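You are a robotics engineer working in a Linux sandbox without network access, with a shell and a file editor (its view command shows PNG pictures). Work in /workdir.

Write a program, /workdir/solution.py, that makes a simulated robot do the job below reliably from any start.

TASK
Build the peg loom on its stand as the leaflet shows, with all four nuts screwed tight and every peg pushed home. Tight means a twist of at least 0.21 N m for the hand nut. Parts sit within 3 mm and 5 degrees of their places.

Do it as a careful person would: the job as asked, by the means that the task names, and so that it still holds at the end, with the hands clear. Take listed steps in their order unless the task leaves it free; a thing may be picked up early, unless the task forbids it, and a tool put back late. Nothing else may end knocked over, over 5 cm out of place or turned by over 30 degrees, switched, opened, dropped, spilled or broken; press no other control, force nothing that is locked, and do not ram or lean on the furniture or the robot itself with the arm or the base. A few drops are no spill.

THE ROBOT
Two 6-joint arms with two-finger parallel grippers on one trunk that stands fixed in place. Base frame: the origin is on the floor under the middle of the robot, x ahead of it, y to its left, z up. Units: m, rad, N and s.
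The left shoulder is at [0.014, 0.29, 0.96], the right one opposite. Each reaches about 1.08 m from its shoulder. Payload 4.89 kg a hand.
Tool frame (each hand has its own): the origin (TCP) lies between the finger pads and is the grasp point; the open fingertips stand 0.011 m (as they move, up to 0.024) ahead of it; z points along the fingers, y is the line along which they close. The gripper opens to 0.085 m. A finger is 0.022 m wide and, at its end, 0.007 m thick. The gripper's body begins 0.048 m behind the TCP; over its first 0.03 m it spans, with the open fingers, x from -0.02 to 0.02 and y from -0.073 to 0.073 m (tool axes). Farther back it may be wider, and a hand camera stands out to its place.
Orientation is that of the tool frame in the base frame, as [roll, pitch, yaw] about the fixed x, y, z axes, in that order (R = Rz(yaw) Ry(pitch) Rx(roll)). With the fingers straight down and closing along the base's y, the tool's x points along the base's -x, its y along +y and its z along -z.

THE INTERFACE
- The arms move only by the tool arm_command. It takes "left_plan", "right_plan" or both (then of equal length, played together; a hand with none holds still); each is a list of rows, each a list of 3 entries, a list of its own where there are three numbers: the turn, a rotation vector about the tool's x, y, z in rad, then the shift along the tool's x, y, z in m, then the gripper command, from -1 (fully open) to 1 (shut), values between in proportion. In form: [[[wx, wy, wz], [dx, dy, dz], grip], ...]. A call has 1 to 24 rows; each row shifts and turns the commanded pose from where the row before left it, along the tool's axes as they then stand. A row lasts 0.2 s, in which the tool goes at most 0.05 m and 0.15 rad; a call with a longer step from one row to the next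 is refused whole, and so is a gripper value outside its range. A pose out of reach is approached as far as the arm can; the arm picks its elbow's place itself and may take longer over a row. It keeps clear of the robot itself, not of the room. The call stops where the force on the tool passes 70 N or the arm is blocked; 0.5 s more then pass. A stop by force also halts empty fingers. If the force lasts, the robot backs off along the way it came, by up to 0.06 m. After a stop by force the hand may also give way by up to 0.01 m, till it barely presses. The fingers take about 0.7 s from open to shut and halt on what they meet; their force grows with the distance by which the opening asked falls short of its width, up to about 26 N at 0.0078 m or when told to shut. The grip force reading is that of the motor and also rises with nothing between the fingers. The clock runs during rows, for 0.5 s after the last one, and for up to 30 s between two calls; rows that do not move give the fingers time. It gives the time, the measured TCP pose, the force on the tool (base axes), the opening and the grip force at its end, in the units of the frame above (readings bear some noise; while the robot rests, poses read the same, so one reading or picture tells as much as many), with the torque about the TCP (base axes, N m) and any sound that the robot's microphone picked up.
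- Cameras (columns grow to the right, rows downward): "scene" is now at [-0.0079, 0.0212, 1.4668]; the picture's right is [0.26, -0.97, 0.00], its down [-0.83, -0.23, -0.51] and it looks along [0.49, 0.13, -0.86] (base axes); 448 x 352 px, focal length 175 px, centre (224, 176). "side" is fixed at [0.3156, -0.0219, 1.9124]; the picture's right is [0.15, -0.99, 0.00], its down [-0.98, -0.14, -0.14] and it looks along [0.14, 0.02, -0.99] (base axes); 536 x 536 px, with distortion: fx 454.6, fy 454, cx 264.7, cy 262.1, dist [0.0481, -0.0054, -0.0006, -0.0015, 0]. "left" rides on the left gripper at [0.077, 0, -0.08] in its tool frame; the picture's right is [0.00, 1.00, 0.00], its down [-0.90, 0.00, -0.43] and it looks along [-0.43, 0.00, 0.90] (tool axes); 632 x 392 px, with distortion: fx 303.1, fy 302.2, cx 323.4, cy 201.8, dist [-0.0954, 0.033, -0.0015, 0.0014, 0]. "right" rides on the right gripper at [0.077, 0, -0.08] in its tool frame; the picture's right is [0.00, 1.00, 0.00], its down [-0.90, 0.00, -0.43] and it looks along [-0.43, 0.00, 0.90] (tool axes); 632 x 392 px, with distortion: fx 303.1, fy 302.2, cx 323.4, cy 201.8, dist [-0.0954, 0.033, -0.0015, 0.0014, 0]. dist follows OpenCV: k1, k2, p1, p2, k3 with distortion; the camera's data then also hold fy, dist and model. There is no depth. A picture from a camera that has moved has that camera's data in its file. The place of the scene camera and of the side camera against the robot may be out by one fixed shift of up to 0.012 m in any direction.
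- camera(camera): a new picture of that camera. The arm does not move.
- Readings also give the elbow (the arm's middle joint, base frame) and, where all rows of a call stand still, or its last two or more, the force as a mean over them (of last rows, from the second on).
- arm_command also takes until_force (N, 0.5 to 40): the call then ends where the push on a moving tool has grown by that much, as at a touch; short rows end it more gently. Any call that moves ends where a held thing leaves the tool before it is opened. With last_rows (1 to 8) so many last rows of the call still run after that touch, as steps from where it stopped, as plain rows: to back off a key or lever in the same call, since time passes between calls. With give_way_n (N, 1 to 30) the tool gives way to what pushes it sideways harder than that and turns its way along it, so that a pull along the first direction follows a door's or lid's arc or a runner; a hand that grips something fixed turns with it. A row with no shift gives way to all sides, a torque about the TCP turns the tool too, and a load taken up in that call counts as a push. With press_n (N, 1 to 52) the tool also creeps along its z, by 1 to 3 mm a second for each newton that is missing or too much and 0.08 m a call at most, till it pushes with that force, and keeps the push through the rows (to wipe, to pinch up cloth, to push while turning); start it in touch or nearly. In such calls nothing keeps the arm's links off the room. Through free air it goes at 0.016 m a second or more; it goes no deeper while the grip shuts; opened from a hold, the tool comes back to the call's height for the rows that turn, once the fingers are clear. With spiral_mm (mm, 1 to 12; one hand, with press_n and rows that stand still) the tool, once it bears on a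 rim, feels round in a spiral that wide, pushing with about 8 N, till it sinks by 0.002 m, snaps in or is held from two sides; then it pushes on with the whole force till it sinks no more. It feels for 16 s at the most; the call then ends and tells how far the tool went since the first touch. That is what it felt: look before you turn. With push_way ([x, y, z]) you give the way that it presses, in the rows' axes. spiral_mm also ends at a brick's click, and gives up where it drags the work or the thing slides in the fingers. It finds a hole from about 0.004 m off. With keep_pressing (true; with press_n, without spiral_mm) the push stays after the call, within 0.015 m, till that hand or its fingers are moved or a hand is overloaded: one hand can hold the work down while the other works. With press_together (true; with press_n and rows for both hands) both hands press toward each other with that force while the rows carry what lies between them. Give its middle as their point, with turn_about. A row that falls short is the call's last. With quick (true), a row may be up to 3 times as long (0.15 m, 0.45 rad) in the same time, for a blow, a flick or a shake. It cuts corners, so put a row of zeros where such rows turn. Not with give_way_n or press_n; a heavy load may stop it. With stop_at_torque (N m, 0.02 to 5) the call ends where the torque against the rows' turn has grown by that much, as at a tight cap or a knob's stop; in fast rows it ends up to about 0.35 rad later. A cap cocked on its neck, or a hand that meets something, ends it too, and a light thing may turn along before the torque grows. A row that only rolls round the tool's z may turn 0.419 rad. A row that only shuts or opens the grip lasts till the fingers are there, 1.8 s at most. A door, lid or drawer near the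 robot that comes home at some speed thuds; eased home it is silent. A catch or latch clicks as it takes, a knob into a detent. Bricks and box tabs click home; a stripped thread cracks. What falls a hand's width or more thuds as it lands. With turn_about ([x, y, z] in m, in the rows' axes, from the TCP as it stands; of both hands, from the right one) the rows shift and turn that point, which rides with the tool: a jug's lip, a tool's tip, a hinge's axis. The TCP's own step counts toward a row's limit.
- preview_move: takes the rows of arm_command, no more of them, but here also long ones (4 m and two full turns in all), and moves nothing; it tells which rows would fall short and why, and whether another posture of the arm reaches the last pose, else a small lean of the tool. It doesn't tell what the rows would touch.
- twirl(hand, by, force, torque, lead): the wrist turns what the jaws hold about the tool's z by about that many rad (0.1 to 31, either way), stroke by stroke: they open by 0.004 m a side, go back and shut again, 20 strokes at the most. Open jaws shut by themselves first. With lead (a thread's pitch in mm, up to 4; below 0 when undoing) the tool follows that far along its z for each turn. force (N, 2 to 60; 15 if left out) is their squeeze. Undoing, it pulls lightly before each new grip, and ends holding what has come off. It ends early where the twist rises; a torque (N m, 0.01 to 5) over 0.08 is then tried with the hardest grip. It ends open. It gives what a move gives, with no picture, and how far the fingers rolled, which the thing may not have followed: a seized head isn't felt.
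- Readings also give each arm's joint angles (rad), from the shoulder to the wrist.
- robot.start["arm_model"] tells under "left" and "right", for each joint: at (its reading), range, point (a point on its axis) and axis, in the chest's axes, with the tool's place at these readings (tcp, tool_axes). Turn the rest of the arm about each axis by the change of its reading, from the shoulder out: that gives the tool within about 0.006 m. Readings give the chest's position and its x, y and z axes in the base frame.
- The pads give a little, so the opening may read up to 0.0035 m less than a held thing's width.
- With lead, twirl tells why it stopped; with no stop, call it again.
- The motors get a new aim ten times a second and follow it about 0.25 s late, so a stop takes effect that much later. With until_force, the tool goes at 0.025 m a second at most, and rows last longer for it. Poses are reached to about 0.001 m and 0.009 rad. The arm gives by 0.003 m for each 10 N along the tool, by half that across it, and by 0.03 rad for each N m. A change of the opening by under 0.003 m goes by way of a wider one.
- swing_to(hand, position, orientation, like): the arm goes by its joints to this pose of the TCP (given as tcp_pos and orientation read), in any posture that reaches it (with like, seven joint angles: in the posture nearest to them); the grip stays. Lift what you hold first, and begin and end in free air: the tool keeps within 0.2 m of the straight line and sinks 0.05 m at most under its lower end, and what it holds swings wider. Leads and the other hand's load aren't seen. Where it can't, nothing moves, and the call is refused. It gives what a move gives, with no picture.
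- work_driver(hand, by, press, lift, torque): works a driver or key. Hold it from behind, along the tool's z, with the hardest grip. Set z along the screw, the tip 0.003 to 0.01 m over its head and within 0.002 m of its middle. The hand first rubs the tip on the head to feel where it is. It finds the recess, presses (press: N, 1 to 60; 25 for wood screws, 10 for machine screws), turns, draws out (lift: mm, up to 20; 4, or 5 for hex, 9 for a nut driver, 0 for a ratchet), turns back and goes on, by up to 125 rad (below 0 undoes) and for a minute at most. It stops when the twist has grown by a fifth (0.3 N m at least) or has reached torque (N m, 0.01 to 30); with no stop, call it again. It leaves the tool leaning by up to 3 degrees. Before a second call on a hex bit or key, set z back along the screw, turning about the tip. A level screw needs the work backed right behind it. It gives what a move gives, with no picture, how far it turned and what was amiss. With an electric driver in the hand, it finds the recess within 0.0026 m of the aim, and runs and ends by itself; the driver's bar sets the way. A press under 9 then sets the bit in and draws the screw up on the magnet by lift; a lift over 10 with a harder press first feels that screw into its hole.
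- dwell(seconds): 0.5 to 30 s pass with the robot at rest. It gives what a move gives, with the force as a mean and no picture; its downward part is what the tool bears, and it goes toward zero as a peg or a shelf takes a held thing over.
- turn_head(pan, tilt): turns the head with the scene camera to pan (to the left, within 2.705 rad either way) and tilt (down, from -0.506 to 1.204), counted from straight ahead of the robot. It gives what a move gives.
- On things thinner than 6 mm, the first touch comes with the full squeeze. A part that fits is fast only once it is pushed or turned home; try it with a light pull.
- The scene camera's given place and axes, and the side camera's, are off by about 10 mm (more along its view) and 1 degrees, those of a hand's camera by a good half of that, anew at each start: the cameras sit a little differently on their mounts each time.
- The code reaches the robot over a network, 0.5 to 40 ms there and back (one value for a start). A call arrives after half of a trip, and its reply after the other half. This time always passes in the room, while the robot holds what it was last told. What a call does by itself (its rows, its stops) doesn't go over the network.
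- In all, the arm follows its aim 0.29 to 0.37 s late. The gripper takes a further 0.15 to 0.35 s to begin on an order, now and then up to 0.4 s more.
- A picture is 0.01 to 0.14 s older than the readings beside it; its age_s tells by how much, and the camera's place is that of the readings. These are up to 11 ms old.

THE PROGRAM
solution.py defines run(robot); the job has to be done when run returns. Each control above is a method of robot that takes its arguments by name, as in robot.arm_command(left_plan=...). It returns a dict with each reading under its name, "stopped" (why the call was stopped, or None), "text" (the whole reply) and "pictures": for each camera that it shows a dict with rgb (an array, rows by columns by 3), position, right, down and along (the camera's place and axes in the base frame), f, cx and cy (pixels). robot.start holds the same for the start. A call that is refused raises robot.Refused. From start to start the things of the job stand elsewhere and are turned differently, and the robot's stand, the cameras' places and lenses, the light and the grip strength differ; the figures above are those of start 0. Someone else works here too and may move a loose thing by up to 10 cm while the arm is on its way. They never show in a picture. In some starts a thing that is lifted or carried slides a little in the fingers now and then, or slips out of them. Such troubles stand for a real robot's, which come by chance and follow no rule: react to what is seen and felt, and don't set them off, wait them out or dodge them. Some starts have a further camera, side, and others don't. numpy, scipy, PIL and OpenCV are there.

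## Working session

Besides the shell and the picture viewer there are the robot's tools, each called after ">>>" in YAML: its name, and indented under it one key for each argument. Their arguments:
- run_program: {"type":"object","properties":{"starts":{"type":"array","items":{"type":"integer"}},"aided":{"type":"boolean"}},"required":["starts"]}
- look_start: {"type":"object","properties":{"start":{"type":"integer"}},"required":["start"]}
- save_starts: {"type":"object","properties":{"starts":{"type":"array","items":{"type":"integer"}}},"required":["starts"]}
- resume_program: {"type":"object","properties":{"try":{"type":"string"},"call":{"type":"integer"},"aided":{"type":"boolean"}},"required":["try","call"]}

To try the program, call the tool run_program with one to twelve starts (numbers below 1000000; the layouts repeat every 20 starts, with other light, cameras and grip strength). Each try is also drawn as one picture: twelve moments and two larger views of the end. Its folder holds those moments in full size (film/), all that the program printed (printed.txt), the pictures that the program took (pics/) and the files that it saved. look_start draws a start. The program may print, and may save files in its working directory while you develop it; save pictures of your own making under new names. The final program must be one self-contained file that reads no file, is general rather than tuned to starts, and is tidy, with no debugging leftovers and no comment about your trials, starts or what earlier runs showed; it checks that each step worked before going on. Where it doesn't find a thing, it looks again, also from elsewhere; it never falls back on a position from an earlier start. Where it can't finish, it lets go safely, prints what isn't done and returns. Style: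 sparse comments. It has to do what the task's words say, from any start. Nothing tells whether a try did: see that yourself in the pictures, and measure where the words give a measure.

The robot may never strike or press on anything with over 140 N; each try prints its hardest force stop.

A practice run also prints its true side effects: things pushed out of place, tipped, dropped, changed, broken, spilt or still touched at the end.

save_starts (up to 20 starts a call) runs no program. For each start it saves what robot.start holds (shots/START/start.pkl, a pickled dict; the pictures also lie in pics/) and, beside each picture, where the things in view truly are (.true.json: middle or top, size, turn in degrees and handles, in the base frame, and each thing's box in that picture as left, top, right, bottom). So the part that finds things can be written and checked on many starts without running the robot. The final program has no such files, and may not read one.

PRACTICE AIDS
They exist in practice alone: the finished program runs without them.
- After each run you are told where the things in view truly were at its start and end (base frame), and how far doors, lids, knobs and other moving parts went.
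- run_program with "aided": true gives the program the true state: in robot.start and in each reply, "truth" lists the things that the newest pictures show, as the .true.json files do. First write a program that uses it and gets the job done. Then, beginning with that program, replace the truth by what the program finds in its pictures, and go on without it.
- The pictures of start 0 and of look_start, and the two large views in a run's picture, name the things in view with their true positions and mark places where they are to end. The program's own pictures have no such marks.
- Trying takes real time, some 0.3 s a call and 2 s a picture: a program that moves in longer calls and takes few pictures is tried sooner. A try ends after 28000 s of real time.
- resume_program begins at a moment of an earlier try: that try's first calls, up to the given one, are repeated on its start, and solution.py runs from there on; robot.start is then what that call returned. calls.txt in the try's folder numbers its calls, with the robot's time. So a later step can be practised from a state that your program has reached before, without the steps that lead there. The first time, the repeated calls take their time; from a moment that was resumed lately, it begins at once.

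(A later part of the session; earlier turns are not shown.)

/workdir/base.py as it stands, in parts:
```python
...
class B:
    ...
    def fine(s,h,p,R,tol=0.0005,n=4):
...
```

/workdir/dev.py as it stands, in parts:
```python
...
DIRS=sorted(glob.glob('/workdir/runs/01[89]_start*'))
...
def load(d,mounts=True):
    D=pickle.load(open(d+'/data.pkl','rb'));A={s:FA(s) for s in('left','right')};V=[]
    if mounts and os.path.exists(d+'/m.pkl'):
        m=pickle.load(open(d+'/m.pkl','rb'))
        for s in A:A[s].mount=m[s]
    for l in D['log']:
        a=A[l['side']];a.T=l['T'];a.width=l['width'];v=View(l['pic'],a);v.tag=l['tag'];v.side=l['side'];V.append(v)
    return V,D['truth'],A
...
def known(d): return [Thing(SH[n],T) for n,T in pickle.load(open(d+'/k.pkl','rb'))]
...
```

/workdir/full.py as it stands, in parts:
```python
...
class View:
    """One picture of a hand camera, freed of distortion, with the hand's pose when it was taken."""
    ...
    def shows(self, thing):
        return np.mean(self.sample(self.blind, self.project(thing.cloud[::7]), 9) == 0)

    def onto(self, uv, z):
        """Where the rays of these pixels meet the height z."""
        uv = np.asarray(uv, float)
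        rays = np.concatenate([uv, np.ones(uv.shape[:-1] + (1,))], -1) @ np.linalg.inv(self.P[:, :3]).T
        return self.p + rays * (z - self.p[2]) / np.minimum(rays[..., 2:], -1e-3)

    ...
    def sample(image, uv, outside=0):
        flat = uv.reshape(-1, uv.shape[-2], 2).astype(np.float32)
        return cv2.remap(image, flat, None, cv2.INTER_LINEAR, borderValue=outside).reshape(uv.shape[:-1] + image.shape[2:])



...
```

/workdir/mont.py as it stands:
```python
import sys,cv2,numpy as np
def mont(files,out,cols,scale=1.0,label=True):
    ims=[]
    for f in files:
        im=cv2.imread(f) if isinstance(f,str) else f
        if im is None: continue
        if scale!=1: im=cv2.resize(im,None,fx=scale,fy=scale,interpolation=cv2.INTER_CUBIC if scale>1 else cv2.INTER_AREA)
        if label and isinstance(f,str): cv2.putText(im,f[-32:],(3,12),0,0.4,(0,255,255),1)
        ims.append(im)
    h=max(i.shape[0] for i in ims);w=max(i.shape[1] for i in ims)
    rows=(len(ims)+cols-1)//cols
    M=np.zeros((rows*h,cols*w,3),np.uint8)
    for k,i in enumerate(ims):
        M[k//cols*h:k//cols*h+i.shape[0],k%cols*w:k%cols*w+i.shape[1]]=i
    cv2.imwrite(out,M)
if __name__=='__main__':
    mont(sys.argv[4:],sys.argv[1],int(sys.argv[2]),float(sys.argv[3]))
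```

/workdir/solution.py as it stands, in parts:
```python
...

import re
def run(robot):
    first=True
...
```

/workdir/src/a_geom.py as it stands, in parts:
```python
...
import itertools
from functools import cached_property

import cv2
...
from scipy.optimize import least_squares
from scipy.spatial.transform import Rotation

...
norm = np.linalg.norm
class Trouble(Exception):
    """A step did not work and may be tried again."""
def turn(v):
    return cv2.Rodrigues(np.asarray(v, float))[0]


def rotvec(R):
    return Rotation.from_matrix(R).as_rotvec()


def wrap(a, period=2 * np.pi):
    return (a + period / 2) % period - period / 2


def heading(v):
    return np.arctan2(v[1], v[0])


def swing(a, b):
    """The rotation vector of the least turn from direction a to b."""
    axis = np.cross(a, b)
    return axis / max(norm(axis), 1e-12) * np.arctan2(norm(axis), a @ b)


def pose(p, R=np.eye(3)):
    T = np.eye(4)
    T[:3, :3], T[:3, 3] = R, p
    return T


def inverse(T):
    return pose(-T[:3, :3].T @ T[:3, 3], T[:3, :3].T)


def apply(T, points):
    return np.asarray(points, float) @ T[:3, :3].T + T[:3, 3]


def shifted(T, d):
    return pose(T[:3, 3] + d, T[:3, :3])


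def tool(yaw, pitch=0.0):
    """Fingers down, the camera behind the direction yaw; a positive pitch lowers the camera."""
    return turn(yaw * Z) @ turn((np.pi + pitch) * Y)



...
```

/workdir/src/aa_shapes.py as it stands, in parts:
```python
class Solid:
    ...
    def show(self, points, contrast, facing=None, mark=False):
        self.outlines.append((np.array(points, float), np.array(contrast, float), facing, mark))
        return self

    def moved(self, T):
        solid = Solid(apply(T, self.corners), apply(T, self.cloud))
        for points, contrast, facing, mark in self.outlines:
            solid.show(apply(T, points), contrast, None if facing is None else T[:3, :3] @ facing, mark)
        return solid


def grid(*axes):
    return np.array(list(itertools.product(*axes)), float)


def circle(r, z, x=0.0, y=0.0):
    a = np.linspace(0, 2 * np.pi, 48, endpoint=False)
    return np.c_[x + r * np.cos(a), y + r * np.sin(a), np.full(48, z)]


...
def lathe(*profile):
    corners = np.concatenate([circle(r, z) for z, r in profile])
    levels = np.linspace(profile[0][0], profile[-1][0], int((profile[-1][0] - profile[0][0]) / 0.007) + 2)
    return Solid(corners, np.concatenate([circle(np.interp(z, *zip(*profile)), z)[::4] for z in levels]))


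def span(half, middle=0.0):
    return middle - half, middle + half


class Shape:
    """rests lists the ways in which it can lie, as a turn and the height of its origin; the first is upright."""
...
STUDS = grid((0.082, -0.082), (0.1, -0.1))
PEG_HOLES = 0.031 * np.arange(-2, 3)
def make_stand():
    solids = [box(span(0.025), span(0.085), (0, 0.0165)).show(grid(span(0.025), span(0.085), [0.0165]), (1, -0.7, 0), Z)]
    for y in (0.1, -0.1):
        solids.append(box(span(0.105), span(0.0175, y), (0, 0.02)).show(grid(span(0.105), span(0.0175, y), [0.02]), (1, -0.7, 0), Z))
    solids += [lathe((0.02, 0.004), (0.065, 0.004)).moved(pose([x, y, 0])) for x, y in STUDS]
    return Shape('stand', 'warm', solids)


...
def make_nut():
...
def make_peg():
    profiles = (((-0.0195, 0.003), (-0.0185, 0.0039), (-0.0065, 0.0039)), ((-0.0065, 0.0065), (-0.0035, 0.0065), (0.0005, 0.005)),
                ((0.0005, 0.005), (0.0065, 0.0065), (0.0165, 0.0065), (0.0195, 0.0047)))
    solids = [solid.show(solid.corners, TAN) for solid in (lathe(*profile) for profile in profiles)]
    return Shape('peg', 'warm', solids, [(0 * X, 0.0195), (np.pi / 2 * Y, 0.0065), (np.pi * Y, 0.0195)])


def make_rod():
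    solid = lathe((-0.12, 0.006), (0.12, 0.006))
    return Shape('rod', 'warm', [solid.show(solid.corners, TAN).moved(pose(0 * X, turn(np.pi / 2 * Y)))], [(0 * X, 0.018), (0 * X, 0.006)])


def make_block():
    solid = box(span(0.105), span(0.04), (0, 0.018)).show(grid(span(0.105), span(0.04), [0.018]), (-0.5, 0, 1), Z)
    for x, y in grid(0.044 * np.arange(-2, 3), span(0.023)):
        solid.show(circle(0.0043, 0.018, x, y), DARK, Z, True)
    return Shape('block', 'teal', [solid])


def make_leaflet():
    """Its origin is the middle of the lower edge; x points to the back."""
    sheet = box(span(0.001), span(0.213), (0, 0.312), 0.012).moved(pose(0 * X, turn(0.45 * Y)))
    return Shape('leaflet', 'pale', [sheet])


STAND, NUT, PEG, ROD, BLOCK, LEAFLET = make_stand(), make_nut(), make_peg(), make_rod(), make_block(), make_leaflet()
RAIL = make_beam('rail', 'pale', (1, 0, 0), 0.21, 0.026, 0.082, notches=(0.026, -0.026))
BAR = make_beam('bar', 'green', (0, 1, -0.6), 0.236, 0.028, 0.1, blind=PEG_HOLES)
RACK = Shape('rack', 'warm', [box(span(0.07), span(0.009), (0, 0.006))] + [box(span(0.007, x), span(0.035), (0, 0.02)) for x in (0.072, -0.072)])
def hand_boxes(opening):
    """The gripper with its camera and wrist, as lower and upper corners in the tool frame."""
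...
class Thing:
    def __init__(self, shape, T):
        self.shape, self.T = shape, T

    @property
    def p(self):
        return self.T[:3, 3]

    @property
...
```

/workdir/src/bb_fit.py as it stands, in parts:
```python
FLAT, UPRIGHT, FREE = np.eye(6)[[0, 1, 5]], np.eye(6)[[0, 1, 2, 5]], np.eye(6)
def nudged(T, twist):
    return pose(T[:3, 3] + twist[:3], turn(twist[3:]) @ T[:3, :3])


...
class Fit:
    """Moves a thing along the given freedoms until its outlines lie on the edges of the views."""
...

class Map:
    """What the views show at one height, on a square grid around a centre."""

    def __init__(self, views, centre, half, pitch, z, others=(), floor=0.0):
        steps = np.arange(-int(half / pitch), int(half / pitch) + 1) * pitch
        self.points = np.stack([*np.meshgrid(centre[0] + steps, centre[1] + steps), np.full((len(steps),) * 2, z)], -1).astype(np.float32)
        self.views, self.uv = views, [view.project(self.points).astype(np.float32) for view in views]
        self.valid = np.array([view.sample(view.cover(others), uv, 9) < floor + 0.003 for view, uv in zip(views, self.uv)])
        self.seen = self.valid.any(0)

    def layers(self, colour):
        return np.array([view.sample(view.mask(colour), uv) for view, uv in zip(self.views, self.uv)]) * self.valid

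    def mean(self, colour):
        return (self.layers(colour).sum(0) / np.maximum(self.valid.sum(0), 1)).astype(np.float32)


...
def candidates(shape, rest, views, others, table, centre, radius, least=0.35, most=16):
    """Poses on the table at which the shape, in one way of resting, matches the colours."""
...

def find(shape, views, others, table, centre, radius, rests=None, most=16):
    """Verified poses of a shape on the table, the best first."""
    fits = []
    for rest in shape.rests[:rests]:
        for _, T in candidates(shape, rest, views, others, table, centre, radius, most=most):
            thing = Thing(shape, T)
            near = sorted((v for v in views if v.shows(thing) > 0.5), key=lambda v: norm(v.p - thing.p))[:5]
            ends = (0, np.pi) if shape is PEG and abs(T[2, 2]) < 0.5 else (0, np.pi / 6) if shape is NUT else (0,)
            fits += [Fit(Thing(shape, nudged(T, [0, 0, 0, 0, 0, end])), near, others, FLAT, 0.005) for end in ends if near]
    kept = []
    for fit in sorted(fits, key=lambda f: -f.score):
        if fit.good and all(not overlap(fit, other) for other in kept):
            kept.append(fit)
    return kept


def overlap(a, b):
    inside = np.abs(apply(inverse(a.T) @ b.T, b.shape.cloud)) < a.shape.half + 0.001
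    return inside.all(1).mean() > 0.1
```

```bash
cd /workdir && head -c 1200 runs/020_start7/printed.txt; echo; echo; tail -n +60 runs/010_start0/solution.py | grep -n -i -B3 -A32 "def screw\|stop_at_torque" | head -120; tail -30 runs/010_start0/printed.txt | cut -c1-200
```

```text
{'stopped': None, 'text': "left hand would fall short: row 16, 17, 18, 19, 20, 21, 22 (row 16: the arm would meet the robot's body; short by 0.013 m and 0.0 rad; no clear posture reaches the last pose from here; it does with the tool turned by [-0.227, 0.122, 0.0] rad about the base axes)", 'left hand would fall short': "row 16, 17, 18, 19, 20, 21, 22 (row 16: the arm would meet the robot's body; short by 0.013 m and 0.0 rad; no clear posture reaches the last pose from here; it does with the tool turned by [-0.227, 0.122, 0.0] rad about the base axes)", 'truth': [{'name': 'loom stand', 'centre': [0.42, 0.282, 0.773], 'size': [0.236, 0.21, 0.065], 'yaw': -91.0, 'tilt': 0, 'foot_top_z': [0.74, 0.805]}, {'name': 'notched rail', 'centre': [0.329, 0.44, 0.749], 'size': [0.21, 0.026, 0.018], 'yaw': -1.0, 'tilt': 0, 'foot_top_z': [0.74, 0.758]}, {'name': 'peg bar', 'centre': [0.323, 0.506, 0.749], 'size': [0.236, 0.028, 0.018], 'yaw': 0.0, 'tilt': 0, 'foot_top_z': [0.74, 0.758]}, {'name': 'lease rod', 'centre': [0.22, 0.263, 0.758], 'size': [0.24, 0.012, 0.012], 'yaw': -96.0, 'tilt': 0, 'foot_top_z': [0.752, 0.764]}, {'name': 'warp peg', 'centre': [0.579, 0.164, 0.76], 'size': [0.013, 0.0

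60-        b.r=robot.arm_command(**{h+'_plan':[[[0,0,a/n],[0,0,dz],b.g[h]]]*n},**kw); b.cmd[h]=pose(b.r,h); b.err(h,'stroke %.1f real %.1f'%(a,time.time()-t)); print(b.r[h+'_joint angles'][6],b.r['stopped'])
61-    stroke(1.5)
62-    for i in range(9):
63:        b.grip(h,0.042); stroke(-4.5); b.fine(h,[*stud,z+0.0633-0.00125*(1.5+4.5*i)/6.283],down(3.0),n=2); b.grip(h,0); stroke(4.5,stop_at_torque=0.12)
64-        if b.r['stopped']: break
65-    b.truth(h,('loom stand',))
66-    for i in range(8):
67-        b.r=robot.arm_command(**{h+'_plan':[[[0,0,0.01],[0,0,0],1],[[0,0,0],[0,0,0],1]]}); print(b.r[h+'_ft_torque'],b.r[h+'_orientation'],b.r['stopped'])
68-        if abs(b.r[h+'_ft_torque'][2])>0.35: break
69-    b.cmd[h]=pose(b.r,h)
70-    b.grip(h,0.045)
71-    b.rel(h,[0,0,0.06]); b.go(h,[0.47,0.11,0.90],down(0),g=0,hold=2); L,ly=loom(b,h)
 right [0.4078 0.2099 0.8246] err [ 0.  -0.5  0.6] [ 0.1  1.  -3. ] False 422.3 w 0.0313 25.9 F [1.2, -1.0, 0.1] [-0.07, -0.04, -0.01]
stroke 4.5 real 5.7 right [0.4082 0.2102 0.8242] err [0. 0. 0.] [0. 0. 0.] False 425.2 w 0.0313 25.7 F [-0.5, -4.0, 2.5] [-0.04, 0.02, 0.02]
2.382 None
 right [0.4082 0.2102 0.8242] err [0. 0. 0.] [ 0. -0. -2.] False 427.1 w 0.0424 0.2 F [0.1, 0.0, 0.7] [0.04, 0.0, -0.01]
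stroke -4.5 real 1.4 right [0.4073 0.2103 0.8242] err [0. 0. 0.] [0. 0. 0.] False 430.0 w 0.0424 0.0 F [0.4, -0.3, 0.2] [-0.01, 0.01, 0.0]
-2.121 None
   fine 1 [-0.4 -0.2 -0.5] [ 0.1 -2.   3.4]
 right [0.4082 0.2088 0.8242] err [0.7 1.3 0. ] [ 1.  -0.1 -2. ] False 433.8 w 0.0318 25.4 F [-0.2, 1.9, -0.5] [0.05, -0.02, 0.0]
stroke 4.5 real 5.3 right [0.4084 0.2102 0.8234] err [0. 0. 0.] [0. 0. 0.] False 436.6 w 0.0318 26.6 F [-3.5, 1.8, 2.5] [-0.03, -0.17, 0.01]
2.379 None
 right [0.4084 0.2102 0.8234] err [0. 0. 0.] [ 0.1 -2.  -0. ] False 438.5 w 0.0415 0.1 F [0.3, 0.2, 0.1] [0.02, 0.0, 0.01]
stroke -4.5 real 1.5 right [0.4097 0.21   0.8223] err [0. 0. 0.] [0. 0. 0.] False 441.4 w 0.0415 0.1 F [-0.1, -0.1, 0.4] [-0.02, 0.0, 0.0]
-2.122 None
   fine 1 [-0.2 -0.1 -0.6] [ 1.3 -2.2  5.4]
 right [0.4085 0.2096 0.8221] err [-0.1 -0.   0.1] [-0.5  0.9 -2.2] False 445.2 w 0.0315 26.7 F [0.0, -1.4, 0.7] [-0.07, 0.04, -0.02]
stroke 4.5 real 1.9 right [0.4082 0.2099 0.8222] err [0. 0. 0.] [0. 0. 0.] True 446.2 w 0.0307 25.1 F [-1.0, 0.9, -1.0] [0.01, -0.01, -0.04]
-1.735 stopped in row 3 (right hand): the torque grew by the amount asked; the commanded pose is now the measured one
   truth [('loom stand', [0.489, 0.108, 0.773], -91.0, 0)]
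[-0.02, 0.05, 0.11] [3.14, 0.001, -0.508] None
[-0.07, 0.01, 0.05] [3.14, 0.002, -0.515] None
[0.02, -0.07, 0.07] [3.138, 0.004, -0.524] None
[0.02, -0.01, 0.09] [3.14, 0.003, -0.534] None
[0.01, -0.01, 0.08] [3.14, 0.004, -0.545] None
[-0.02, -0.06, 0.08] [3.14, 0.004, -0.555] None
[-0.07, 0.0, 0.11] [3.14, 0.004, -0.564] None
[0.05, 0.01, 0.07] [3.138, 0.002, -0.576] None
 right [0.4076 0.2089 0.8221] err [-0.1  0.   0. ] [0. 0. 0.] False 456.3 w 0.0452 0.1 F [0.0, -0.3, 0.0] [0.02, -0.01, -0.01]
 right [0.4076 0.2089 0.8821] err [-1.7 -0.3  0.4] [ 1.7 -1.1 -0. ] False 457.4 w 0.0452 0.0 F [0.1, -0.1, 0.5] [0.02, -0.01, -0.02]
 right [0.47 0.11 0.9 ] err [ 0.4 -1.   0.7] [ 5.6 -4.  -1.6] False 462.2 w 0.042 0.0 F [0.1, -0.2, -1.0] [-0.02, -0.01, 0.01]
loom (0.4885180633402578+0.10777548201609362j) -0.8242023782095552 8 0.000931785314924715
```

```bash
cd /workdir && python - <<'E'
s=open('/workdir/src/a_geom.py').read()
s=s.replace("from functools import cached_property\n","import re\n").replace("from scipy.spatial.transform","from scipy.spatial import cKDTree\nfrom scipy.spatial.transform")
s=s.replace("a positive pitch lowers the camera.","a positive pitch makes it look down more steeply.")
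s=s.replace('''def tool(yaw''','''def backed(T, distance):
    return shifted(T, -distance * T[:3, 2])


def spun(T, angle):
    return pose(T[:3, 3], turn(angle * Z) @ T[:3, :3])


def tool(yaw''')
open('/workdir/src/a_geom.py','w').write(s)
s=open('/workdir/src/bb_fit.py').read()
s=s.replace("ends = (0, np.pi) if shape is PEG and abs(T[2, 2]) < 0.5 else (0, np.pi / 6) if shape is NUT else (0,)\n            fits += [Fit(Thing(shape, nudged(T, [0, 0, 0, 0, 0, end])), near, others, FLAT, 0.005) for end in ends if near]",
"if near:\n                fits.append(best_fit(thing, near, others))")
s=s.replace('''class Map:''','''def best_fit(thing, views, others, freedoms=FLAT, reach=0.005):
    """As Fit, but also tries a nut's other lobes and a lying peg's other end."""
    upright = abs(thing.T[2, 2]) > 0.5
    angles = (0, np.pi / 6) if thing.shape is NUT and upright else (0, np.pi) if thing.shape is PEG and not upright else (0,)
    return max((Fit(Thing(thing.shape, spun(thing.T, a)), views, others, freedoms, reach) for a in angles), key=lambda fit: fit.score)


class Map:''')
open('/workdir/src/bb_fit.py','w').write(s)
s=open('/workdir/src/aa_shapes.py').read()
s=s.replace('''    solids += [lathe((0.02, 0.004), (0.065, 0.004)).moved(pose([x, y, 0])) for x, y in STUDS]
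''','''    solids += [lathe((0.02, 0.004), (0.065, 0.004)).moved(pose([x, y, 0])) for x, y in STUDS]
''')
s=s.replace('''def make_block():''','''def make_stud():
    solid = lathe((0.056, 0.004), (0.064, 0.004), (0.065, 0.0032))
    return Shape('stud', 'pale', [solid.show(solid.corners, (0, -0.8, 1))])


def make_block():''').replace("STAND, NUT, PEG, ROD, BLOCK, LEAFLET = make_stand(), make_nut(), make_peg(), make_rod(), make_block(), make_leaflet()","STAND, STUD, BLOCK, LEAFLET = make_stand(), make_stud(), make_block(), make_leaflet()\nNUT, PEG, ROD = make_nut(), make_peg(), make_rod()")
s=s.replace('''    def __init__(self, shape, T):
        self.shape, self.T = shape, T
''','''    def __init__(self, shape, T):
        self.shape, self.T, self.seat = shape, T, None

    @property
    def upright(self):
        return self.shape is ROD or (abs(self.T[2, 2]) if self.shape is NUT else self.T[2, 2]) > 0.9
''')
open('/workdir/src/aa_shapes.py','w').write(s)
E
cat > src/c_arm.py <<'E'


class Arm:
    def __init__(self, robot, side):
        self.robot, self.side = robot, side
        model = robot.start['arm_model'][side]
        self.joints = [i for i, axis in enumerate(model['axis']) if any(axis)]
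        self.home, self.limits, points, axes = (np.array(model[k])[self.joints] for k in ('at', 'range', 'point', 'axis'))
        chest = pose(robot.start['chest position'], np.array(robot.start['chest axes']).T)
        self.points = apply(chest, points)
        self.axes = axes / norm(axes, axis=1)[:, None] @ chest[:3, :3].T
        self.tip = chest @ pose(model['tcp'], np.array(model['tool_axes']).T)
        self.park = pose(self.points[0] * (1, 1, 0) + (0.3, np.sign(self.points[0, 1]) * 0.18, HIGH), tool(0))
        self.mount, self.tone = np.zeros(6), np.array([-0.12, -0.13])
        self.order = -1.0
        self.load, self.hold = None, np.eye(4)
        self.read(robot.start)

    def read(self, reply):
        get = lambda key: np.array(reply[f'{self.side}_{key}'], float)
        self.T = pose(get('tcp_pos'), Rotation.from_euler('xyz', get('orientation')).as_matrix())
        self.p, self.R = self.T[:3, 3], self.T[:3, :3]
        self.q = get('joint angles')[self.joints]
        self.width, self.force, self.torque = float(get('width')), get('contact_force'), get('ft_torque')
        self.stopped = reply['stopped']
        if self.load:
            self.load.T = self.T @ self.hold

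    def look(self):
        reply = self.robot.camera(camera=self.side)
        self.read(reply)
        return View(reply['pictures'][self.side], self)

    def distance(self, p):
        return norm((p - self.points[0])[:2])

    def chain(self, q):
        """The tool's pose and each joint's point and axis."""
        R, t, points, axes = np.eye(3), np.zeros(3), [], []
        for point, axis, angle in zip(self.points, self.axes, q - self.home):
            points.append(R @ point + t)
            axes.append(R @ axis)
            R = R @ turn(axis * angle)
            t = points[-1] - R @ point
        return pose(t, R) @ self.tip, np.array(points), np.array(axes)

    def guess(self, T):
        q = self.home.copy()
        pan = wrap(heading(T[:3, 3] - self.points[0]) - heading(self.tip[:3, 3] - self.points[0]))
        level = turn(swing(T[:3, 2], -Z)) @ T[:3, 1]
        q[0] += pan * self.axes[0, 2]
        q[5] = wrap(q[5] + (heading(level) - heading(self.tip[:3, 1]) - pan) * self.axes[5, 2])
        return q

    def solve(self, T):
        """Joint angles for a pose with the elbow up and some margin to every limit, or None."""
        q = self.guess(T)
        for _ in range(25):
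            now, points, axes = self.chain(q)
            error = np.r_[T[:3, 3] - now[:3, 3], rotvec(T[:3, :3] @ now[:3, :3].T)]
            if norm(error) < 5e-4:
                q[5] = wrap(q[5])
                inside = np.all(q > self.limits[:, 0] + 0.05) and np.all(q < self.limits[:, 1] - 0.05)
                return q if inside and 0.4 < q[4] < np.pi - 0.4 else None
            J = np.c_[np.cross(axes, now[:3, 3] - points), axes].T
            step = np.linalg.solve(J.T @ J + 1e-5 * np.eye(6), J.T @ error)
            q += step * min(1, 0.5 / np.abs(step).max())
            q[2] = np.clip(q[2], 0.22, self.limits[2, 1] - 0.06)
        return None

    def reaches(self, *poses):
        """Whether the arm can go through these poses; near its body the robot itself is asked."""
        angles = [self.solve(T) for T in poses]
        if any(q is None for q in angles) or np.ptp([q[5] for q in angles]) > 2:
            return False
        if all(T[0, 3] > 0.4 and T[2, 2] < -0.9 for T in poses):
            return True
        high = [shifted(T, max(1.05 - T[2, 3], 0) * Z) for T in (self.T, poses[0])]
        way = self.line(*high, self.twist_to(angles[0]))
        way = high[:1] + way[::-len(way) // 6][::-1] + list(poses)
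        short = self.robot.preview_move(**{self.side + '_plan': self.rows(way)}).get(self.side + ' hand would fall short')
        return all(int(row) <= len(way) - len(poses) for row in re.findall(r'\d+', (short or '').split('(')[0]))

    def line(self, A, B, twist=None, step=0.04):
        """Poses from A to B; twist picks the way round about the tool's axis."""
        lean = swing(A[:3, 2], B[:3, 2])
        roll = heading((turn(lean) @ A[:3, :3]).T @ B[:3, 0])
        if twist is not None:
            roll = twist + wrap(roll - twist)
        way = B[:3, 3] - A[:3, 3]
        n = int(max(norm(way) / step, np.hypot(norm(lean), roll) / 0.14)) + 1
        return [pose(A[:3, 3] + way * t, turn(lean * t) @ A[:3, :3] @ turn(roll * t * Z)) for t in np.arange(1, n + 1) / n]

    def twist_to(self, q):
        """The roll about the tool's axis that keeps the wrist within its range on the way to q."""
        return -(q - self.q)[[0, 5]] @ np.sign(self.axes[[0, 5], 2])

    def rows(self, poses):
        steps = [inverse(A) @ B for A, B in zip([self.T] + poses, poses)]
        return [[rotvec(S[:3, :3]).tolist(), S[:3, 3].tolist(), self.order] for S in steps]

    def still(self, count):
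        return [[[0, 0, 0], [0, 0, 0], self.order]] * count

    def play(self, rows, **options):
        """Plays rows; False if they ended at the touch or twist asked for."""
        for i in range(0, len(rows), 24):
            self.read(self.robot.arm_command(**{self.side + '_plan': rows[i:i + 24]}, **options))
            if self.stopped and not (options and re.search('grew|grown|touch', self.stopped)):
                raise Trouble(self.stopped)
            if self.stopped:
                return False
        return True

    def steady(self, T):
        """Keeps the present angles where they differ from those of T by the wrist's play alone."""
        error = rotvec(T[:3, :3] @ self.R.T)
        gain = 0 if norm(error) < 0.004 else 0.5 if norm(error) < 0.012 else 1
        return pose(T[:3, 3], turn(gain * error) @ self.R)

    def step(self, T, step=0.02, **options):
        return self.play(self.rows(self.line(self.T, self.steady(T), step=step)) + self.still(3), **options)

    def settle(self, T, tolerance, tries=5):
        """Corrects the pose in free air until it is within tolerance."""
        for _ in range(tries):
            if norm(T[:3, 3] - self.p) < tolerance and norm(rotvec(T[:3, :3] @ self.R.T)) < 0.005 + 2 * tolerance:
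                return
            self.step(T)
        if norm(T[:3, 3] - self.p) > tolerance + 0.003:
            raise Trouble(f'the {self.side} hand does not get there')

    def advance(self, T, way, force, fine=(0, 0)):
        """Goes to T along way until it bears with that force, in short steps within fine; gives the distance left."""
        free = self.force
        for _ in range(30):
            left, push = (T[:3, 3] - self.p) @ way, (free - self.force) @ way
            if left < 0.0006 or push > 0.7 * force:
                break
            ahead = 0.002 if fine[0] < left <= fine[1] else min(0.015, left - fine[1] + 0.001) if left > fine[1] > 0 else 0.015
            self.step(shifted(T, -max(left - ahead, 0) * way), 0.002 if push > 1.5 or left < 0.02 else 0.004, until_force=max(force - max(push, 0), 2))
        return (T[:3, 3] - self.p) @ way

    def relax(self, free):
        """Gives way until the hand bears no more than it did in free air."""
        for _ in range(3):
            push = self.R.T @ (self.force - free)
            if norm(push) < 2.5:
                return
            self.play([[[0, 0, 0], (push * (0.00012, 0.00012, 0.00027)).clip(-0.008, 0.008).tolist(), self.order]] + self.still(3))

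    def set_opening(self, width):
        self.order = float(np.clip(1 - 2 * width / 0.085, -1, 1))

    def grip(self, width):
        self.set_opening(width)
        self.play(self.still(3))
E
cat > src/d_bench.py <<'E'


def gaps(T, boxes, cloud):
    """How far each point of the cloud is from the nearest of the boxes at pose T."""
    points = apply(inverse(T), cloud).astype(np.float32)
    middle, half = np.float32(boxes.mean(1)), np.float32(np.diff(boxes, axis=1)[:, 0] / 2)
    each = [np.abs(points[None, :, k] - middle[:, k, None]) - half[:, k, None] for k in range(3)]
    return np.maximum(np.maximum(each[0], each[1]), each[2]).min(0)


def lowest(T, boxes):
    return T[2, 3] + (boxes * T[2, :3]).min(1).sum(1).min()


class Bench:
    """What is known of the table and the things on it."""

    def __init__(self, views):
        centre = np.mean([view.onto(view.K[:2, 2], HIGH - 0.4) for view in views], axis=0)
        self.table = min(np.arange(HIGH - 0.6, HIGH - 0.25, 0.01), key=lambda z: self.discord(views, centre, z))
        self.stand, self.fixtures, self.loose, self.built = None, [], [], []
        self.clutter, self.border = np.zeros((0, 3)), None
        for shape, count, least in ((STAND, 1, 0.55), (BLOCK, 1, 0.55), (BAR, 2, 0.5), (RAIL, 2, 0.55), (LEAFLET, 4, 0.55)):
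            for _, T in candidates(shape, shape.rests[0], views, self.things, self.table, centre, 0.58, least):
                thing = Thing(shape, T)
                same = [other for other in self.things if other.shape is shape]
                if len(same) == count or any(norm(other.p - thing.p) < (0.2 if shape is LEAFLET else 0.025) for other in same):
                    continue
                if shape is STAND:
                    self.stand = thing
                else:
                    (self.loose if shape in KIT else self.fixtures).append(thing)
            if self.stand is None:
                raise Trouble('the stand is not in sight')

    @staticmethod
    def discord(views, centre, z):
        area = Map(views, centre, 0.45, 0.008, z)
        mean, several = area.mean('table'), area.valid.sum(0) > 1
        return ((area.layers('table') - mean) ** 2 * area.valid).sum(0)[several].sum() / (mean * area.valid.sum(0))[several].sum()

    @property
    def things(self):
        return [self.stand] * (self.stand is not None) + self.fixtures + self.built + self.loose

    def others(self, *things):
        return [thing for thing in self.things if thing not in things]

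    def cloud(self, *without):
        return np.concatenate([thing.cloud for thing in self.others(*without)])

    def missing(self, shape):
        return KIT[shape] - sum(thing.shape is shape for thing in self.built + self.loose)

    def calibrate(self, arm, views):
        landmarks = [thing for thing in self.things if thing.shape in (STAND, BLOCK, BAR, RAIL)]
        table, misfit = calibrate(arm, views, self.things, landmarks, self.table)
        for thing in self.others(*landmarks):
            thing.T = shifted(thing.T, (table - self.table) * Z)
        self.table = table
        return misfit

    def chart(self, views):
        """Notes the table's border and where things of no known shape stand on it."""
        area = Map(views, self.stand.p, 0.7, 0.006, self.table + 0.005, self.things, self.table)
        bare = area.layers('table').max(0) > 0.5
        labels = ndimage.label(ndimage.binary_opening(bare, iterations=2) | ~area.seen & (ndimage.distance_transform_edt(~bare) < 6))[0]
        top = bare & (labels == np.bincount(labels[bare & (labels > 0)]).argmax())
        self.border = cv2.convexHull(area.points[top][:, :2])
        inside = cv2.fillConvexPoly(np.zeros(bare.shape, np.uint8), cv2.convexHull(np.argwhere(top)[:, ::-1].astype(np.int32)), 1)
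        strange = ndimage.binary_opening(ndimage.binary_erosion(inside, iterations=3) & area.seen & ~bare, np.ones((6, 6)))
        self.clutter = np.concatenate([area.points[::2, ::2][strange[::2, ::2]] + z * Z for z in (0.04, 0.11)])

    def measure_loom(self, views, load=None, reach=0.005):
        """Fits the stand with all that is built on it as one body."""
        solids = STAND.solids + [s.moved(t.seat) for t in self.built for s in t.shape.solids if t.shape is not NUT]
        others = self.others(self.stand, *(t for t in self.built if t.shape is not NUT))
        fit = Fit(Thing(Shape('loom', 'warm', solids), self.stand.T), views, others, FLAT, reach)
        if fit.quality < 0.55 or fit.count < 80:
            return False
        self.place_stand(fit.T)
        return True

    def place_stand(self, T):
        self.stand.T = T
        for thing in self.built:
            thing.T = T @ thing.seat

    def update(self, views, centre, radius):
        """Checks the things in view and searches for the parts that are not accounted for."""
        sight = lambda thing: sorted((v for v in views if v.shows(thing) > 0.6), key=lambda v: norm(v.p - thing.p))[:4]
        if sight(self.stand) and not self.measure_loom(sight(self.stand), reach=0.008):
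            old, others = self.stand.T, self.others(self.stand, *self.built)
            for _, T in candidates(STAND, STAND.rests[0], views, others, self.table, self.stand.p, 0.15, 0.1, 4):
                self.place_stand(T if T[:3, 0] @ old[:3, 0] > 0 else spun(T, np.pi))
                if self.measure_loom(sight(self.stand) or views, reach=0.012):
                    break
                self.place_stand(old)
        for thing in self.loose[:]:
            if sight(thing):
                fit = best_fit(thing, sight(thing), self.others(thing))
                if fit.good:
                    thing.T = fit.T
                elif fit.count > 20:
                    self.loose.remove(thing)
        for shape in KIT:
            if self.missing(shape) > 0:
                others = [thing for thing in self.things if thing.shape is not RACK or shape is not ROD]
                fits = find(shape, views, others, self.table, centre, radius, 2 * self.missing(shape) + 4)
                fits = [fit for fit in fits if not any(overlap(thing, fit) for thing in self.loose + self.built)]
                self.loose += [Thing(shape, fit.T) for fit in fits[:self.missing(shape)]]
            rods = [thing for thing in self.loose if thing.shape is ROD and thing.p[2] > self.table + 0.012]
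            if len(rods) == 2:
                rack = Thing(RACK, pose([*(rods[0].p + rods[1].p)[:2] / 2, self.table], rods[0].T[:3, :3]))
                self.fixtures = [thing for thing in self.fixtures if thing.shape is not RACK] + [rack]

    def spots(self, part, turns):
        """Free places on the table for a part in one of these orientations, each with a penalty."""
        taken = cKDTree(np.r_[self.cloud(part), self.clutter][:, :2])
        cells = grid(*[np.arange(-0.4, 0.41, 0.025)] * 2) + self.stand.p[:2]
        options = []
        for R in turns:
            body = part.shape.cloud @ R.T
            probes = body[::len(body) // 12, :2]
            room = taken.query(cells[:, None] + probes)[0].min(1)
            for cell, gap in zip(cells[room > 0.025], room[room > 0.025]):
                inside = min(cv2.pointPolygonTest(self.border, tuple(cell + end), True) for end in probes[[0, -1]])
                penalty = 100 * max(0.07 - min(gap, inside), 0) + 8 * norm(cell - part.p[:2])
                if inside > 0.035:
                    options.append((penalty, pose([*cell, self.table - body[:, 2].min()], R)))
        return sorted(options, key=lambda option: option[0])
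E
cat > src/e_build.py <<'E'


class Builder:
    def __init__(self, robot):
        self.arms = [Arm(robot, side) for side in ('left', 'right')]
        self.arm, self.bench = None, None

    # Moving

    def use(self, arm):
        if self.arm not in (None, arm):
            self.travel(self.arm.park)
        self.arm = arm

    def travel(self, goal):
        """Goes through free air to a pose, as low as the things on the table allow."""
        arm, q = self.arm, self.arm.solve(goal)
        if q is None:
            raise Trouble(f'the {arm.side} arm does not reach there')
        cloud = np.r_[self.bench.cloud(arm.load), self.bench.clutter] if self.bench else np.zeros((0, 3))
        hand = hand_boxes(max(arm.width, 0.0425 * (1 - arm.order)))

        def room(T):
            gap = gaps(T, hand, cloud)
            return np.minimum(gap, gaps(T @ arm.hold, np.array([span(arm.load.shape.half)]), cloud)) if arm.load else gap

        need = np.minimum(np.minimum(room(arm.T), room(goal)), 0.02) - 0.003
        floor = min(lowest(arm.T, hand), lowest(goal, hand), self.bench.table + 0.03) - 0.003 if self.bench else 0
        for z in [0, *np.arange(max(arm.p[2], goal[2, 3]), HIGH + 0.08, 0.02)]:
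            up, over = (shifted(T, max(z - T[2, 3], 0) * Z) for T in (arm.T, goal))
            path = arm.line(arm.T, up) + arm.line(up, over, arm.twist_to(q)) + arm.line(over, goal)
            if all(lowest(T, hand) > floor and (room(T) >= need).all() for T in path) and all(arm.solve(T) is not None for T in path[::3]):
                break
        else:
            raise Trouble(f'no free way for the {arm.side} arm')
        arm.play(arm.rows(path) + arm.still(3))
        if norm(arm.p - goal[:3, 3]) > 0.02:
            raise Trouble(f'the {arm.side} arm fell short')

    def ranked(self, arm, options, opening, part, hover):
        """Yields the hand poses that are free and within reach, the best first. Options are (penalty, pose)."""
        cloud, hand, rated = self.bench.cloud(part), hand_boxes(opening), []
        for penalty, T in options:
            if T[2, 2] < -0.5 and lowest(T, hand) > self.bench.table + 0.001:
                near = cloud[norm(cloud - T[:3, 3], axis=1) < 0.33]
                room = min(gaps(U, hand, near).min(initial=1) for U in (T, backed(T, 0.02), backed(T, 0.05)))
                if room > 0.001:
                    wrist = arm.guess(T)[5]
                    rated.append((penalty + 600 * max(0.008 - room, 0) + 0.3 * abs(wrist - arm.q[5]) + 3 * (abs(wrist) > 2.8), T))
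        for _, T in sorted(rated, key=lambda item: item[0]):
            if arm.reaches(backed(T, hover), T):
                yield T

    # Looking

    def overview(self, reach=0.0):
        views = []
        for arm, y in ((self.arms[1], -0.15), (self.arms[0], 0.1), (self.arms[0], 0.42)):
            self.use(arm)
            arm.set_opening(0.085)
            for x, pitch in ((0.48, 0.4), (0.62, -0.1)):
                self.travel(pose([x - reach, y * (1 + 4 * reach), HIGH], tool(0, pitch)))
                views.append(arm.look())
        return views

    def survey(self, target, count, distance=0.3):
        """Pictures of a place from several sides."""
        arm, views = self.arm, []
        arm.set_opening(0.085)
        ahead, hand = heading(self.bench.stand.p - arm.points[0]) / 2, hand_boxes(0.085)
        cloud = np.r_[self.bench.cloud(), self.bench.clutter]
        for yaw, pitch, aside, scale in VANTAGES:
            R = tool(ahead + yaw, pitch)
            T = pose(target + R @ (aside * Y - CAMERA - distance * scale * GAZE), R)
            if gaps(T, hand, cloud).min() > 0.03 and arm.reaches(T):
                self.travel(T)
                views.append(arm.look())
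            if len(views) == count:
                break
        return views

    def prepare(self):
        """Finds the things on the table and calibrates both hand cameras on them."""
        for arm in self.arms:
            arm.step(shifted(arm.T, (HIGH - arm.p[2]) * Z), 0.04)
        for arm in self.arms:
            self.use(arm)
        for reach in (0, 0.08, -0.05):
            try:
                self.bench = None
                views = self.overview(reach)
                self.bench = bench = Bench(views)
                for arm in self.arms:
                    self.use(arm)
                    side = [t.p for t in bench.others(bench.stand) if t.shape is not LEAFLET and (t.p - bench.stand.p) @ (-bench.stand.p[1], bench.stand.p[0], 0) * arm.points[0, 1] > 0]
                    aim = bench.stand.p + np.clip(np.mean(side or [bench.stand.p], axis=0) - bench.stand.p, -0.18, 0.18)
                    views += self.survey(aim * (0.92, 1, 1), 7)
                    if bench.calibrate(arm, [view for view in views if view.arm is arm]) > 0.6:
                        raise Trouble(f'the pictures of the {arm.side} camera do not agree')
                break
            except Trouble as trouble:
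                print('looking again:', trouble)
        else:
            raise Trouble('the workplace could not be made out')
        bench.update(views, bench.stand.p, 0.5)
        bench.chart(views)
        lines = sorted((0.082, -0.082), key=lambda x: -norm(apply(bench.stand.T, x * X)[:2]))
        if lines[0] < 0:
            bench.place_stand(spun(bench.stand.T, np.pi))

    def search(self, shape, near):
        """Looks around a place, and farther out while no loose part of that shape is known."""
        bench = self.bench
        sweep = [bench.stand.p + turn(a * Z) @ (0.22 * X) for a in (1.6, -1.6, 3.1, -0.7, 0.7)]
        for i, place in enumerate([near, bench.stand.p] + sweep):
            place = np.array([*place[:2], bench.table])
            self.use(min(self.arms, key=lambda arm: abs(arm.distance(place) - 0.5) + 0.15 * (arm is not self.arm)))
            views = self.survey(place, 3, 0.34)
            if views:
                bench.update(views, place, 0.28)
            if bench.missing(shape) <= 0 or (i > 0 and any(part.shape is shape for part in bench.loose)):
                return

    # Handling

    def grasps(self, part):
        """Hand poses that pinch the part across a level line, with penalties, and the width that they meet."""
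        shape, long = part.shape, part.shape in (RAIL, BAR, ROD)
        axis = part.T[:3, 0 if long else 2]
        standing = abs(axis[2]) > 0.7
        yaws = np.arange(24) * np.pi / 12 if standing else heading(axis) + np.array([0, np.pi])
        width = 2 * (shape.half[np.abs(part.T[2, 1:3]).argmin() + 1] if long else shape.half[0])
        offsets = (0, 0.02, -0.02, 0.04, -0.04) if long else (0.009,) if shape is PEG and not standing else (0,)
        pitches = (0, 0.25, -0.25, 0.5, -0.5) if part.upright else (0, 0.96, 0.8, -0.6, -0.8)
        tips = max(part.p[2] - (0.0005 if shape is PEG and standing else 0.008 if shape is ROD else 0.0045), self.bench.table + 0.002)
        pads, options = hand_boxes(width)[:2], []
        for yaw, pitch, offset in itertools.product(yaws, pitches[:1 if standing and part.upright else 5], offsets):
            T = pose(part.p + offset * axis, tool(yaw, pitch))
            T = shifted(backed(T, pads[0, 1, 2] - 0.0045), -0.006 * np.sign(pitch) * (abs(pitch) > 0.55) * -T[:3, 0] * -1 * 0)
            options.append((8 * abs(pitch) + 100 * abs(offset) * long, shifted(T, (tips - lowest(T, pads)) * Z)))
        return options, width

    @staticmethod
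    def places(shape, targets, hold):
        """Hand poses that bring a held part to one of the targets, in any of its equivalent turns."""
        turns = np.arange(24) * np.pi / 12 if shape in (NUT, PEG) and abs(targets[0][1][2, 2]) > 0.9 else (0, np.pi)
        return [(penalty, spun(T, angle) @ inverse(hold)) for penalty, T in targets for angle in turns]

    def plan(self, part, targets):
        """An arm and a grasp with which the part can be taken and brought to one of the targets."""
        options, width = self.grasps(part)
        cost = lambda arm: sum(abs(arm.distance(p) - 0.52) for p in (part.p, targets[0][1][:3, 3])) + 0.15 * (arm is not self.arm)
        for slack, arm in itertools.product((0.014, 0.008), sorted(self.arms, key=cost)):
            for grasp in itertools.islice(self.ranked(arm, options, width + slack, part, 0.08), 12):
                places = self.places(part.shape, targets, inverse(grasp) @ part.T)
                if next(self.ranked(arm, places, width + 0.01, part, 0.06), None) is not None:
                    return arm, inverse(part.T) @ grasp, width, slack
        return None

    def inspect(self, part, grasp, freedoms=FLAT):
        """Fits a part from above the hand pose that grasps it."""
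        arm = self.arm
        for hover in [grasp @ pose((0.03, 0, -0.15))] * (part.shape.half[0] > 0.1) + [backed(grasp, 0.08)]:
            if arm.solve(hover) is not None:
                break
        self.travel(hover)
        view = arm.look()
        return best_fit(part, [view], self.bench.others(part), freedoms, 0.008), view

    def pick(self, part, arm, grasp, width, slack):
        self.use(arm)
        arm.set_opening(width + slack)
        planned = part.T @ grasp
        fit, _ = self.inspect(part, planned)
        if not fit.good or fit.marks < 0.3:
            raise Trouble(f'the {part.shape.name} is not where it was')
        round_ = part.shape in (NUT, PEG) and abs(part.T[2, 2]) > 0.7
        if not round_ and fit.T[:3, 2] @ part.T[:3, 2] < 0:
            part.T = fit.T
            raise Trouble(f'the {part.shape.name} lies the other way round')
        grasp = shifted(planned, fit.p - part.p) if round_ else fit.T @ grasp
        part.T, way = fit.T, grasp[:3, 2]
        above = part.cloud[:, 2].max() + 0.006 - lowest(grasp, hand_boxes(width)[:2])
        self.travel(backed(grasp, above / -way[2]))
        arm.settle(backed(grasp, above / -way[2]), 0.001)
        if arm.advance(grasp, way, 5) > 0.0015:
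            raise Trouble(f'the fingers met something beside the {part.shape.name}')
        arm.settle(grasp, 0.0006, 3)
        arm.grip(0)
        if not -0.0055 < arm.width - width < 0.003:
            arm.grip(width + slack)
            raise Trouble(f'the {part.shape.name} was not caught squarely')
        # The pads centre the part and square it up, so only its pitch and its place along them are as seen.
        seen, meant = inverse(arm.T) @ part.T, inverse(grasp) @ part.T
        pitch = rotvec(seen[:3, :3] @ meant[:3, :3].T)[1]
        arm.load, arm.hold = part, pose(seen[:3, 3] * (1, 0, 1), turn(pitch * Y) @ meant[:3, :3])
        self.width = arm.width
        arm.step(shifted(arm.T, 0.035 * Z))

    def holding(self):
        return self.arm.load is not None and abs(self.arm.width - self.width) < 0.005

    def release(self):
        arm, part = self.arm, self.arm.load
        arm.grip(self.width + 0.011)
        arm.load = None
        arm.step(backed(arm.T, 0.015))
        arm.step(backed(arm.T, 0.03))
        return part

    def set_down(self, targets):
        """Puts the held part on the table."""
        arm = self.arm
        goal = next(self.ranked(arm, self.places(arm.load.shape, targets, arm.hold), self.width + 0.011, arm.load, 0.06), None)
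        if goal is None:
            raise Trouble(f'no free place for the {arm.load.shape.name}')
        self.travel(shifted(goal, 0.035 * Z))
        arm.settle(shifted(goal, 0.01 * Z), 0.002)
        free = arm.force
        arm.advance(shifted(goal, -0.003 * Z), -Z, 3, (0, 0.006))
        arm.relax(free)
        part = self.release()
        part.T = shifted(part.T, (self.bench.table - part.cloud[:, 2].min()) * Z)

    def relay(self, part, turns):
        """Moves a part to a free place on the table, in one of these orientations; False if that can't be done."""
        spots = self.bench.spots(part, turns)
        targets = spots[:4] + spots[4:400:20]
        way = targets and self.plan(part, targets)
        if way:
            self.pick(part, *way)
            self.set_down(targets)
        return bool(way)

    def set_upright(self, part):
        if not self.relay(part, [np.eye(3)]) and not self.relay(part, [turn(a * Z) @ part.T[:3, :3] for a in np.arange(4) * np.pi / 4]):
            raise Trouble(f'the {part.shape.name} can not be set upright')

    # Assembling

    def aim(self, seat):
        """Measures the loom and the held part from above; gives the hand pose that seats the part."""
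        arm, bench, part = self.arm, self.bench, self.arm.load
        options = self.places(part.shape, [(0, bench.stand.T @ seat)], arm.hold)
        if part.shape is NUT:
            options = [(arm.guess(T)[5], T) for _, T in options]
        goal = next(self.ranked(arm, options, self.width + 0.011, part, 0.06), None)
        if goal is None:
            raise Trouble(f'the place of the {part.shape.name} is out of reach')
        seat = inverse(bench.stand.T) @ goal @ arm.hold
        hover = shifted(goal, (ENTRY[part.shape] + 0.045) * Z)
        if part.shape.half[0] > 0.1:
            middle = shifted(goal, bench.stand.p + 0.115 * Z - (bench.stand.T @ seat)[:3, 3])
            hover = middle if arm.solve(middle) is not None else hover
        self.travel(hover)
        view = arm.look()
        if not self.holding():
            raise Trouble(f'the {part.shape.name} has slipped out')
        self.check_hold(view)
        if not bench.measure_loom([view]):
            raise Trouble('the stand is not where it was')
        target = bench.stand.T @ seat
        if part.shape in (NUT, PEG):
            bar = min((t for t in bench.built if t.shape is BAR), key=lambda t: norm(t.p - target[:3, 3]))
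            guide = bar if part.shape is PEG else Thing(STUD, pose([*target[:2, 3], bench.table]))
            fit = Fit(guide, [view], bench.others(bar), FLAT, 0.002)
            closer = fit.T @ inverse(guide.T) @ target
            self.note('guide', fit, closer[:3, 3] - target[:3, 3])
            if fit.quality > 0.5 and norm(closer[:3, 3] - target[:3, 3]) < 0.0015:
                target = shifted(target, closer[:3, 3] - target[:3, 3])
        return target @ inverse(arm.hold)

    def check_hold(self, view):
        arm = self.arm
        freedoms = np.array([[*arm.R[:, 0], 0, 0, 0], [*arm.R[:, 2], 0, 0, 0], [0, 0, 0, *arm.R[:, 1]]])
        fixed = best_fit(arm.load, [view], [], freedoms[:0])
        fit = best_fit(arm.load, [view], [], freedoms, 0.005)
        self.note('hold %.2f' % fixed.quality, fit, np.r_[arm.R.T @ (fit.p - arm.load.p), rotvec(fit.T[:3, :3] @ arm.load.T[:3, :3].T) @ arm.R[:, 1]])

    def note(self, *args):
        pass

    def insert(self, goal):
        """Lowers the held part onto its studs or into its notches or hole."""
        arm, shape = self.arm, self.arm.load.shape
        entry = ENTRY[shape]
        self.travel(shifted(goal, (entry + 0.012) * Z))
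        arm.settle(shifted(goal, (entry + 0.002) * Z), 0.00035)
        free = arm.force
        left = arm.advance(shifted(goal, -0.002 * Z), -Z, 5 if shape is NUT else 14 if shape is PEG else 9, (entry - 0.002, entry + 0.005)) - 0.002
        self.note('insert', None, np.r_[(arm.p - goal[:3, 3])[:2], left, (arm.force - free) / 1000])
        if left > (entry - 0.0008 if shape is NUT else 0.0015):
            arm.step(shifted(arm.T, 0.02 * Z))
            return False
        if shape is NUT:
            self.screw(goal, free)
        arm.relax(free)
        return True

    def twist(self, angle, **options):
        arm, count = self.arm, int(abs(angle) / 0.4) + 1
        lead = PITCH * angle / (2 * np.pi) * (angle > 0)
        return arm.play([[[0, 0, angle / count], [0, 0, lead / count], arm.order]] * count + arm.still(2), **options)

    def screw(self, goal, free):
        """Runs the nut down stroke by stroke and tightens it."""
        arm, width = self.arm, self.width
        cloud, hand = self.bench.cloud(arm.load), hand_boxes(width + 0.011)
        clear = lambda wrist: gaps(spun(goal, arm.q[5] - wrist), hand, cloud).min() > 0.003
        low = high = arm.q[5]
        while low > -2.6 and clear(low - 0.2):
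            low -= 0.2
        while high < 2.6 and clear(high + 0.2):
            high += 0.2
        turned, tight = 0, 0
        while tight < 3:
            if turned > 60 or high - low < 0.7:
                raise Trouble('the nut does not run down')
            if arm.q[5] > high - 0.05:
                arm.relax(free)
                arm.grip(width + 0.011)
                self.twist(low - arm.q[5])
                arm.settle(pose([*goal[:2, 3], arm.p[2]], turn(swing(arm.R[:, 2], -Z)) @ arm.R), 0.0005, 2)
                arm.grip(0)
            start = arm.q[5]
            if arm.p[2] - goal[2, 3] > 0.002 or not tight and arm.torque[2] < 0.08:
                self.twist(high - start, stop_at_torque=0.12)
            else:
                self.twist(np.clip(1.2 * (TORQUE - arm.torque[2]), 0.02, 0.15))
            turned += arm.q[5] - start
            self.note('stroke %s' % (arm.stopped or '')[:30], None, np.r_[arm.p - goal[:3, 3], np.r_[turned, arm.torque[2], arm.force - free] / 1000])
            tight = tight + 1 if arm.torque[2] > TORQUE - 0.04 else 0
        if arm.p[2] - goal[2, 3] > 0.002:
            raise Trouble('the nut has jammed')
        self.twist(-0.02)

    def install(self, shape, seat):
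        bench = self.bench
        target = [(0, bench.stand.T @ seat)]
        parts = sorted((t for t in bench.loose if t.shape is shape), key=lambda t: (not t.upright, norm(t.p - target[0][1][:3, 3])))
        if not parts:
            raise Trouble(f'no loose {shape.name} is in sight')
        for part in parts:
            way = part.upright and self.plan(part, target)
            if way:
                break
        else:
            self.place = parts[0].p
            if parts[0].upright:
                self.relay(parts[0], [turn(a * Z) for a in np.arange(4) * np.pi / 4])
            else:
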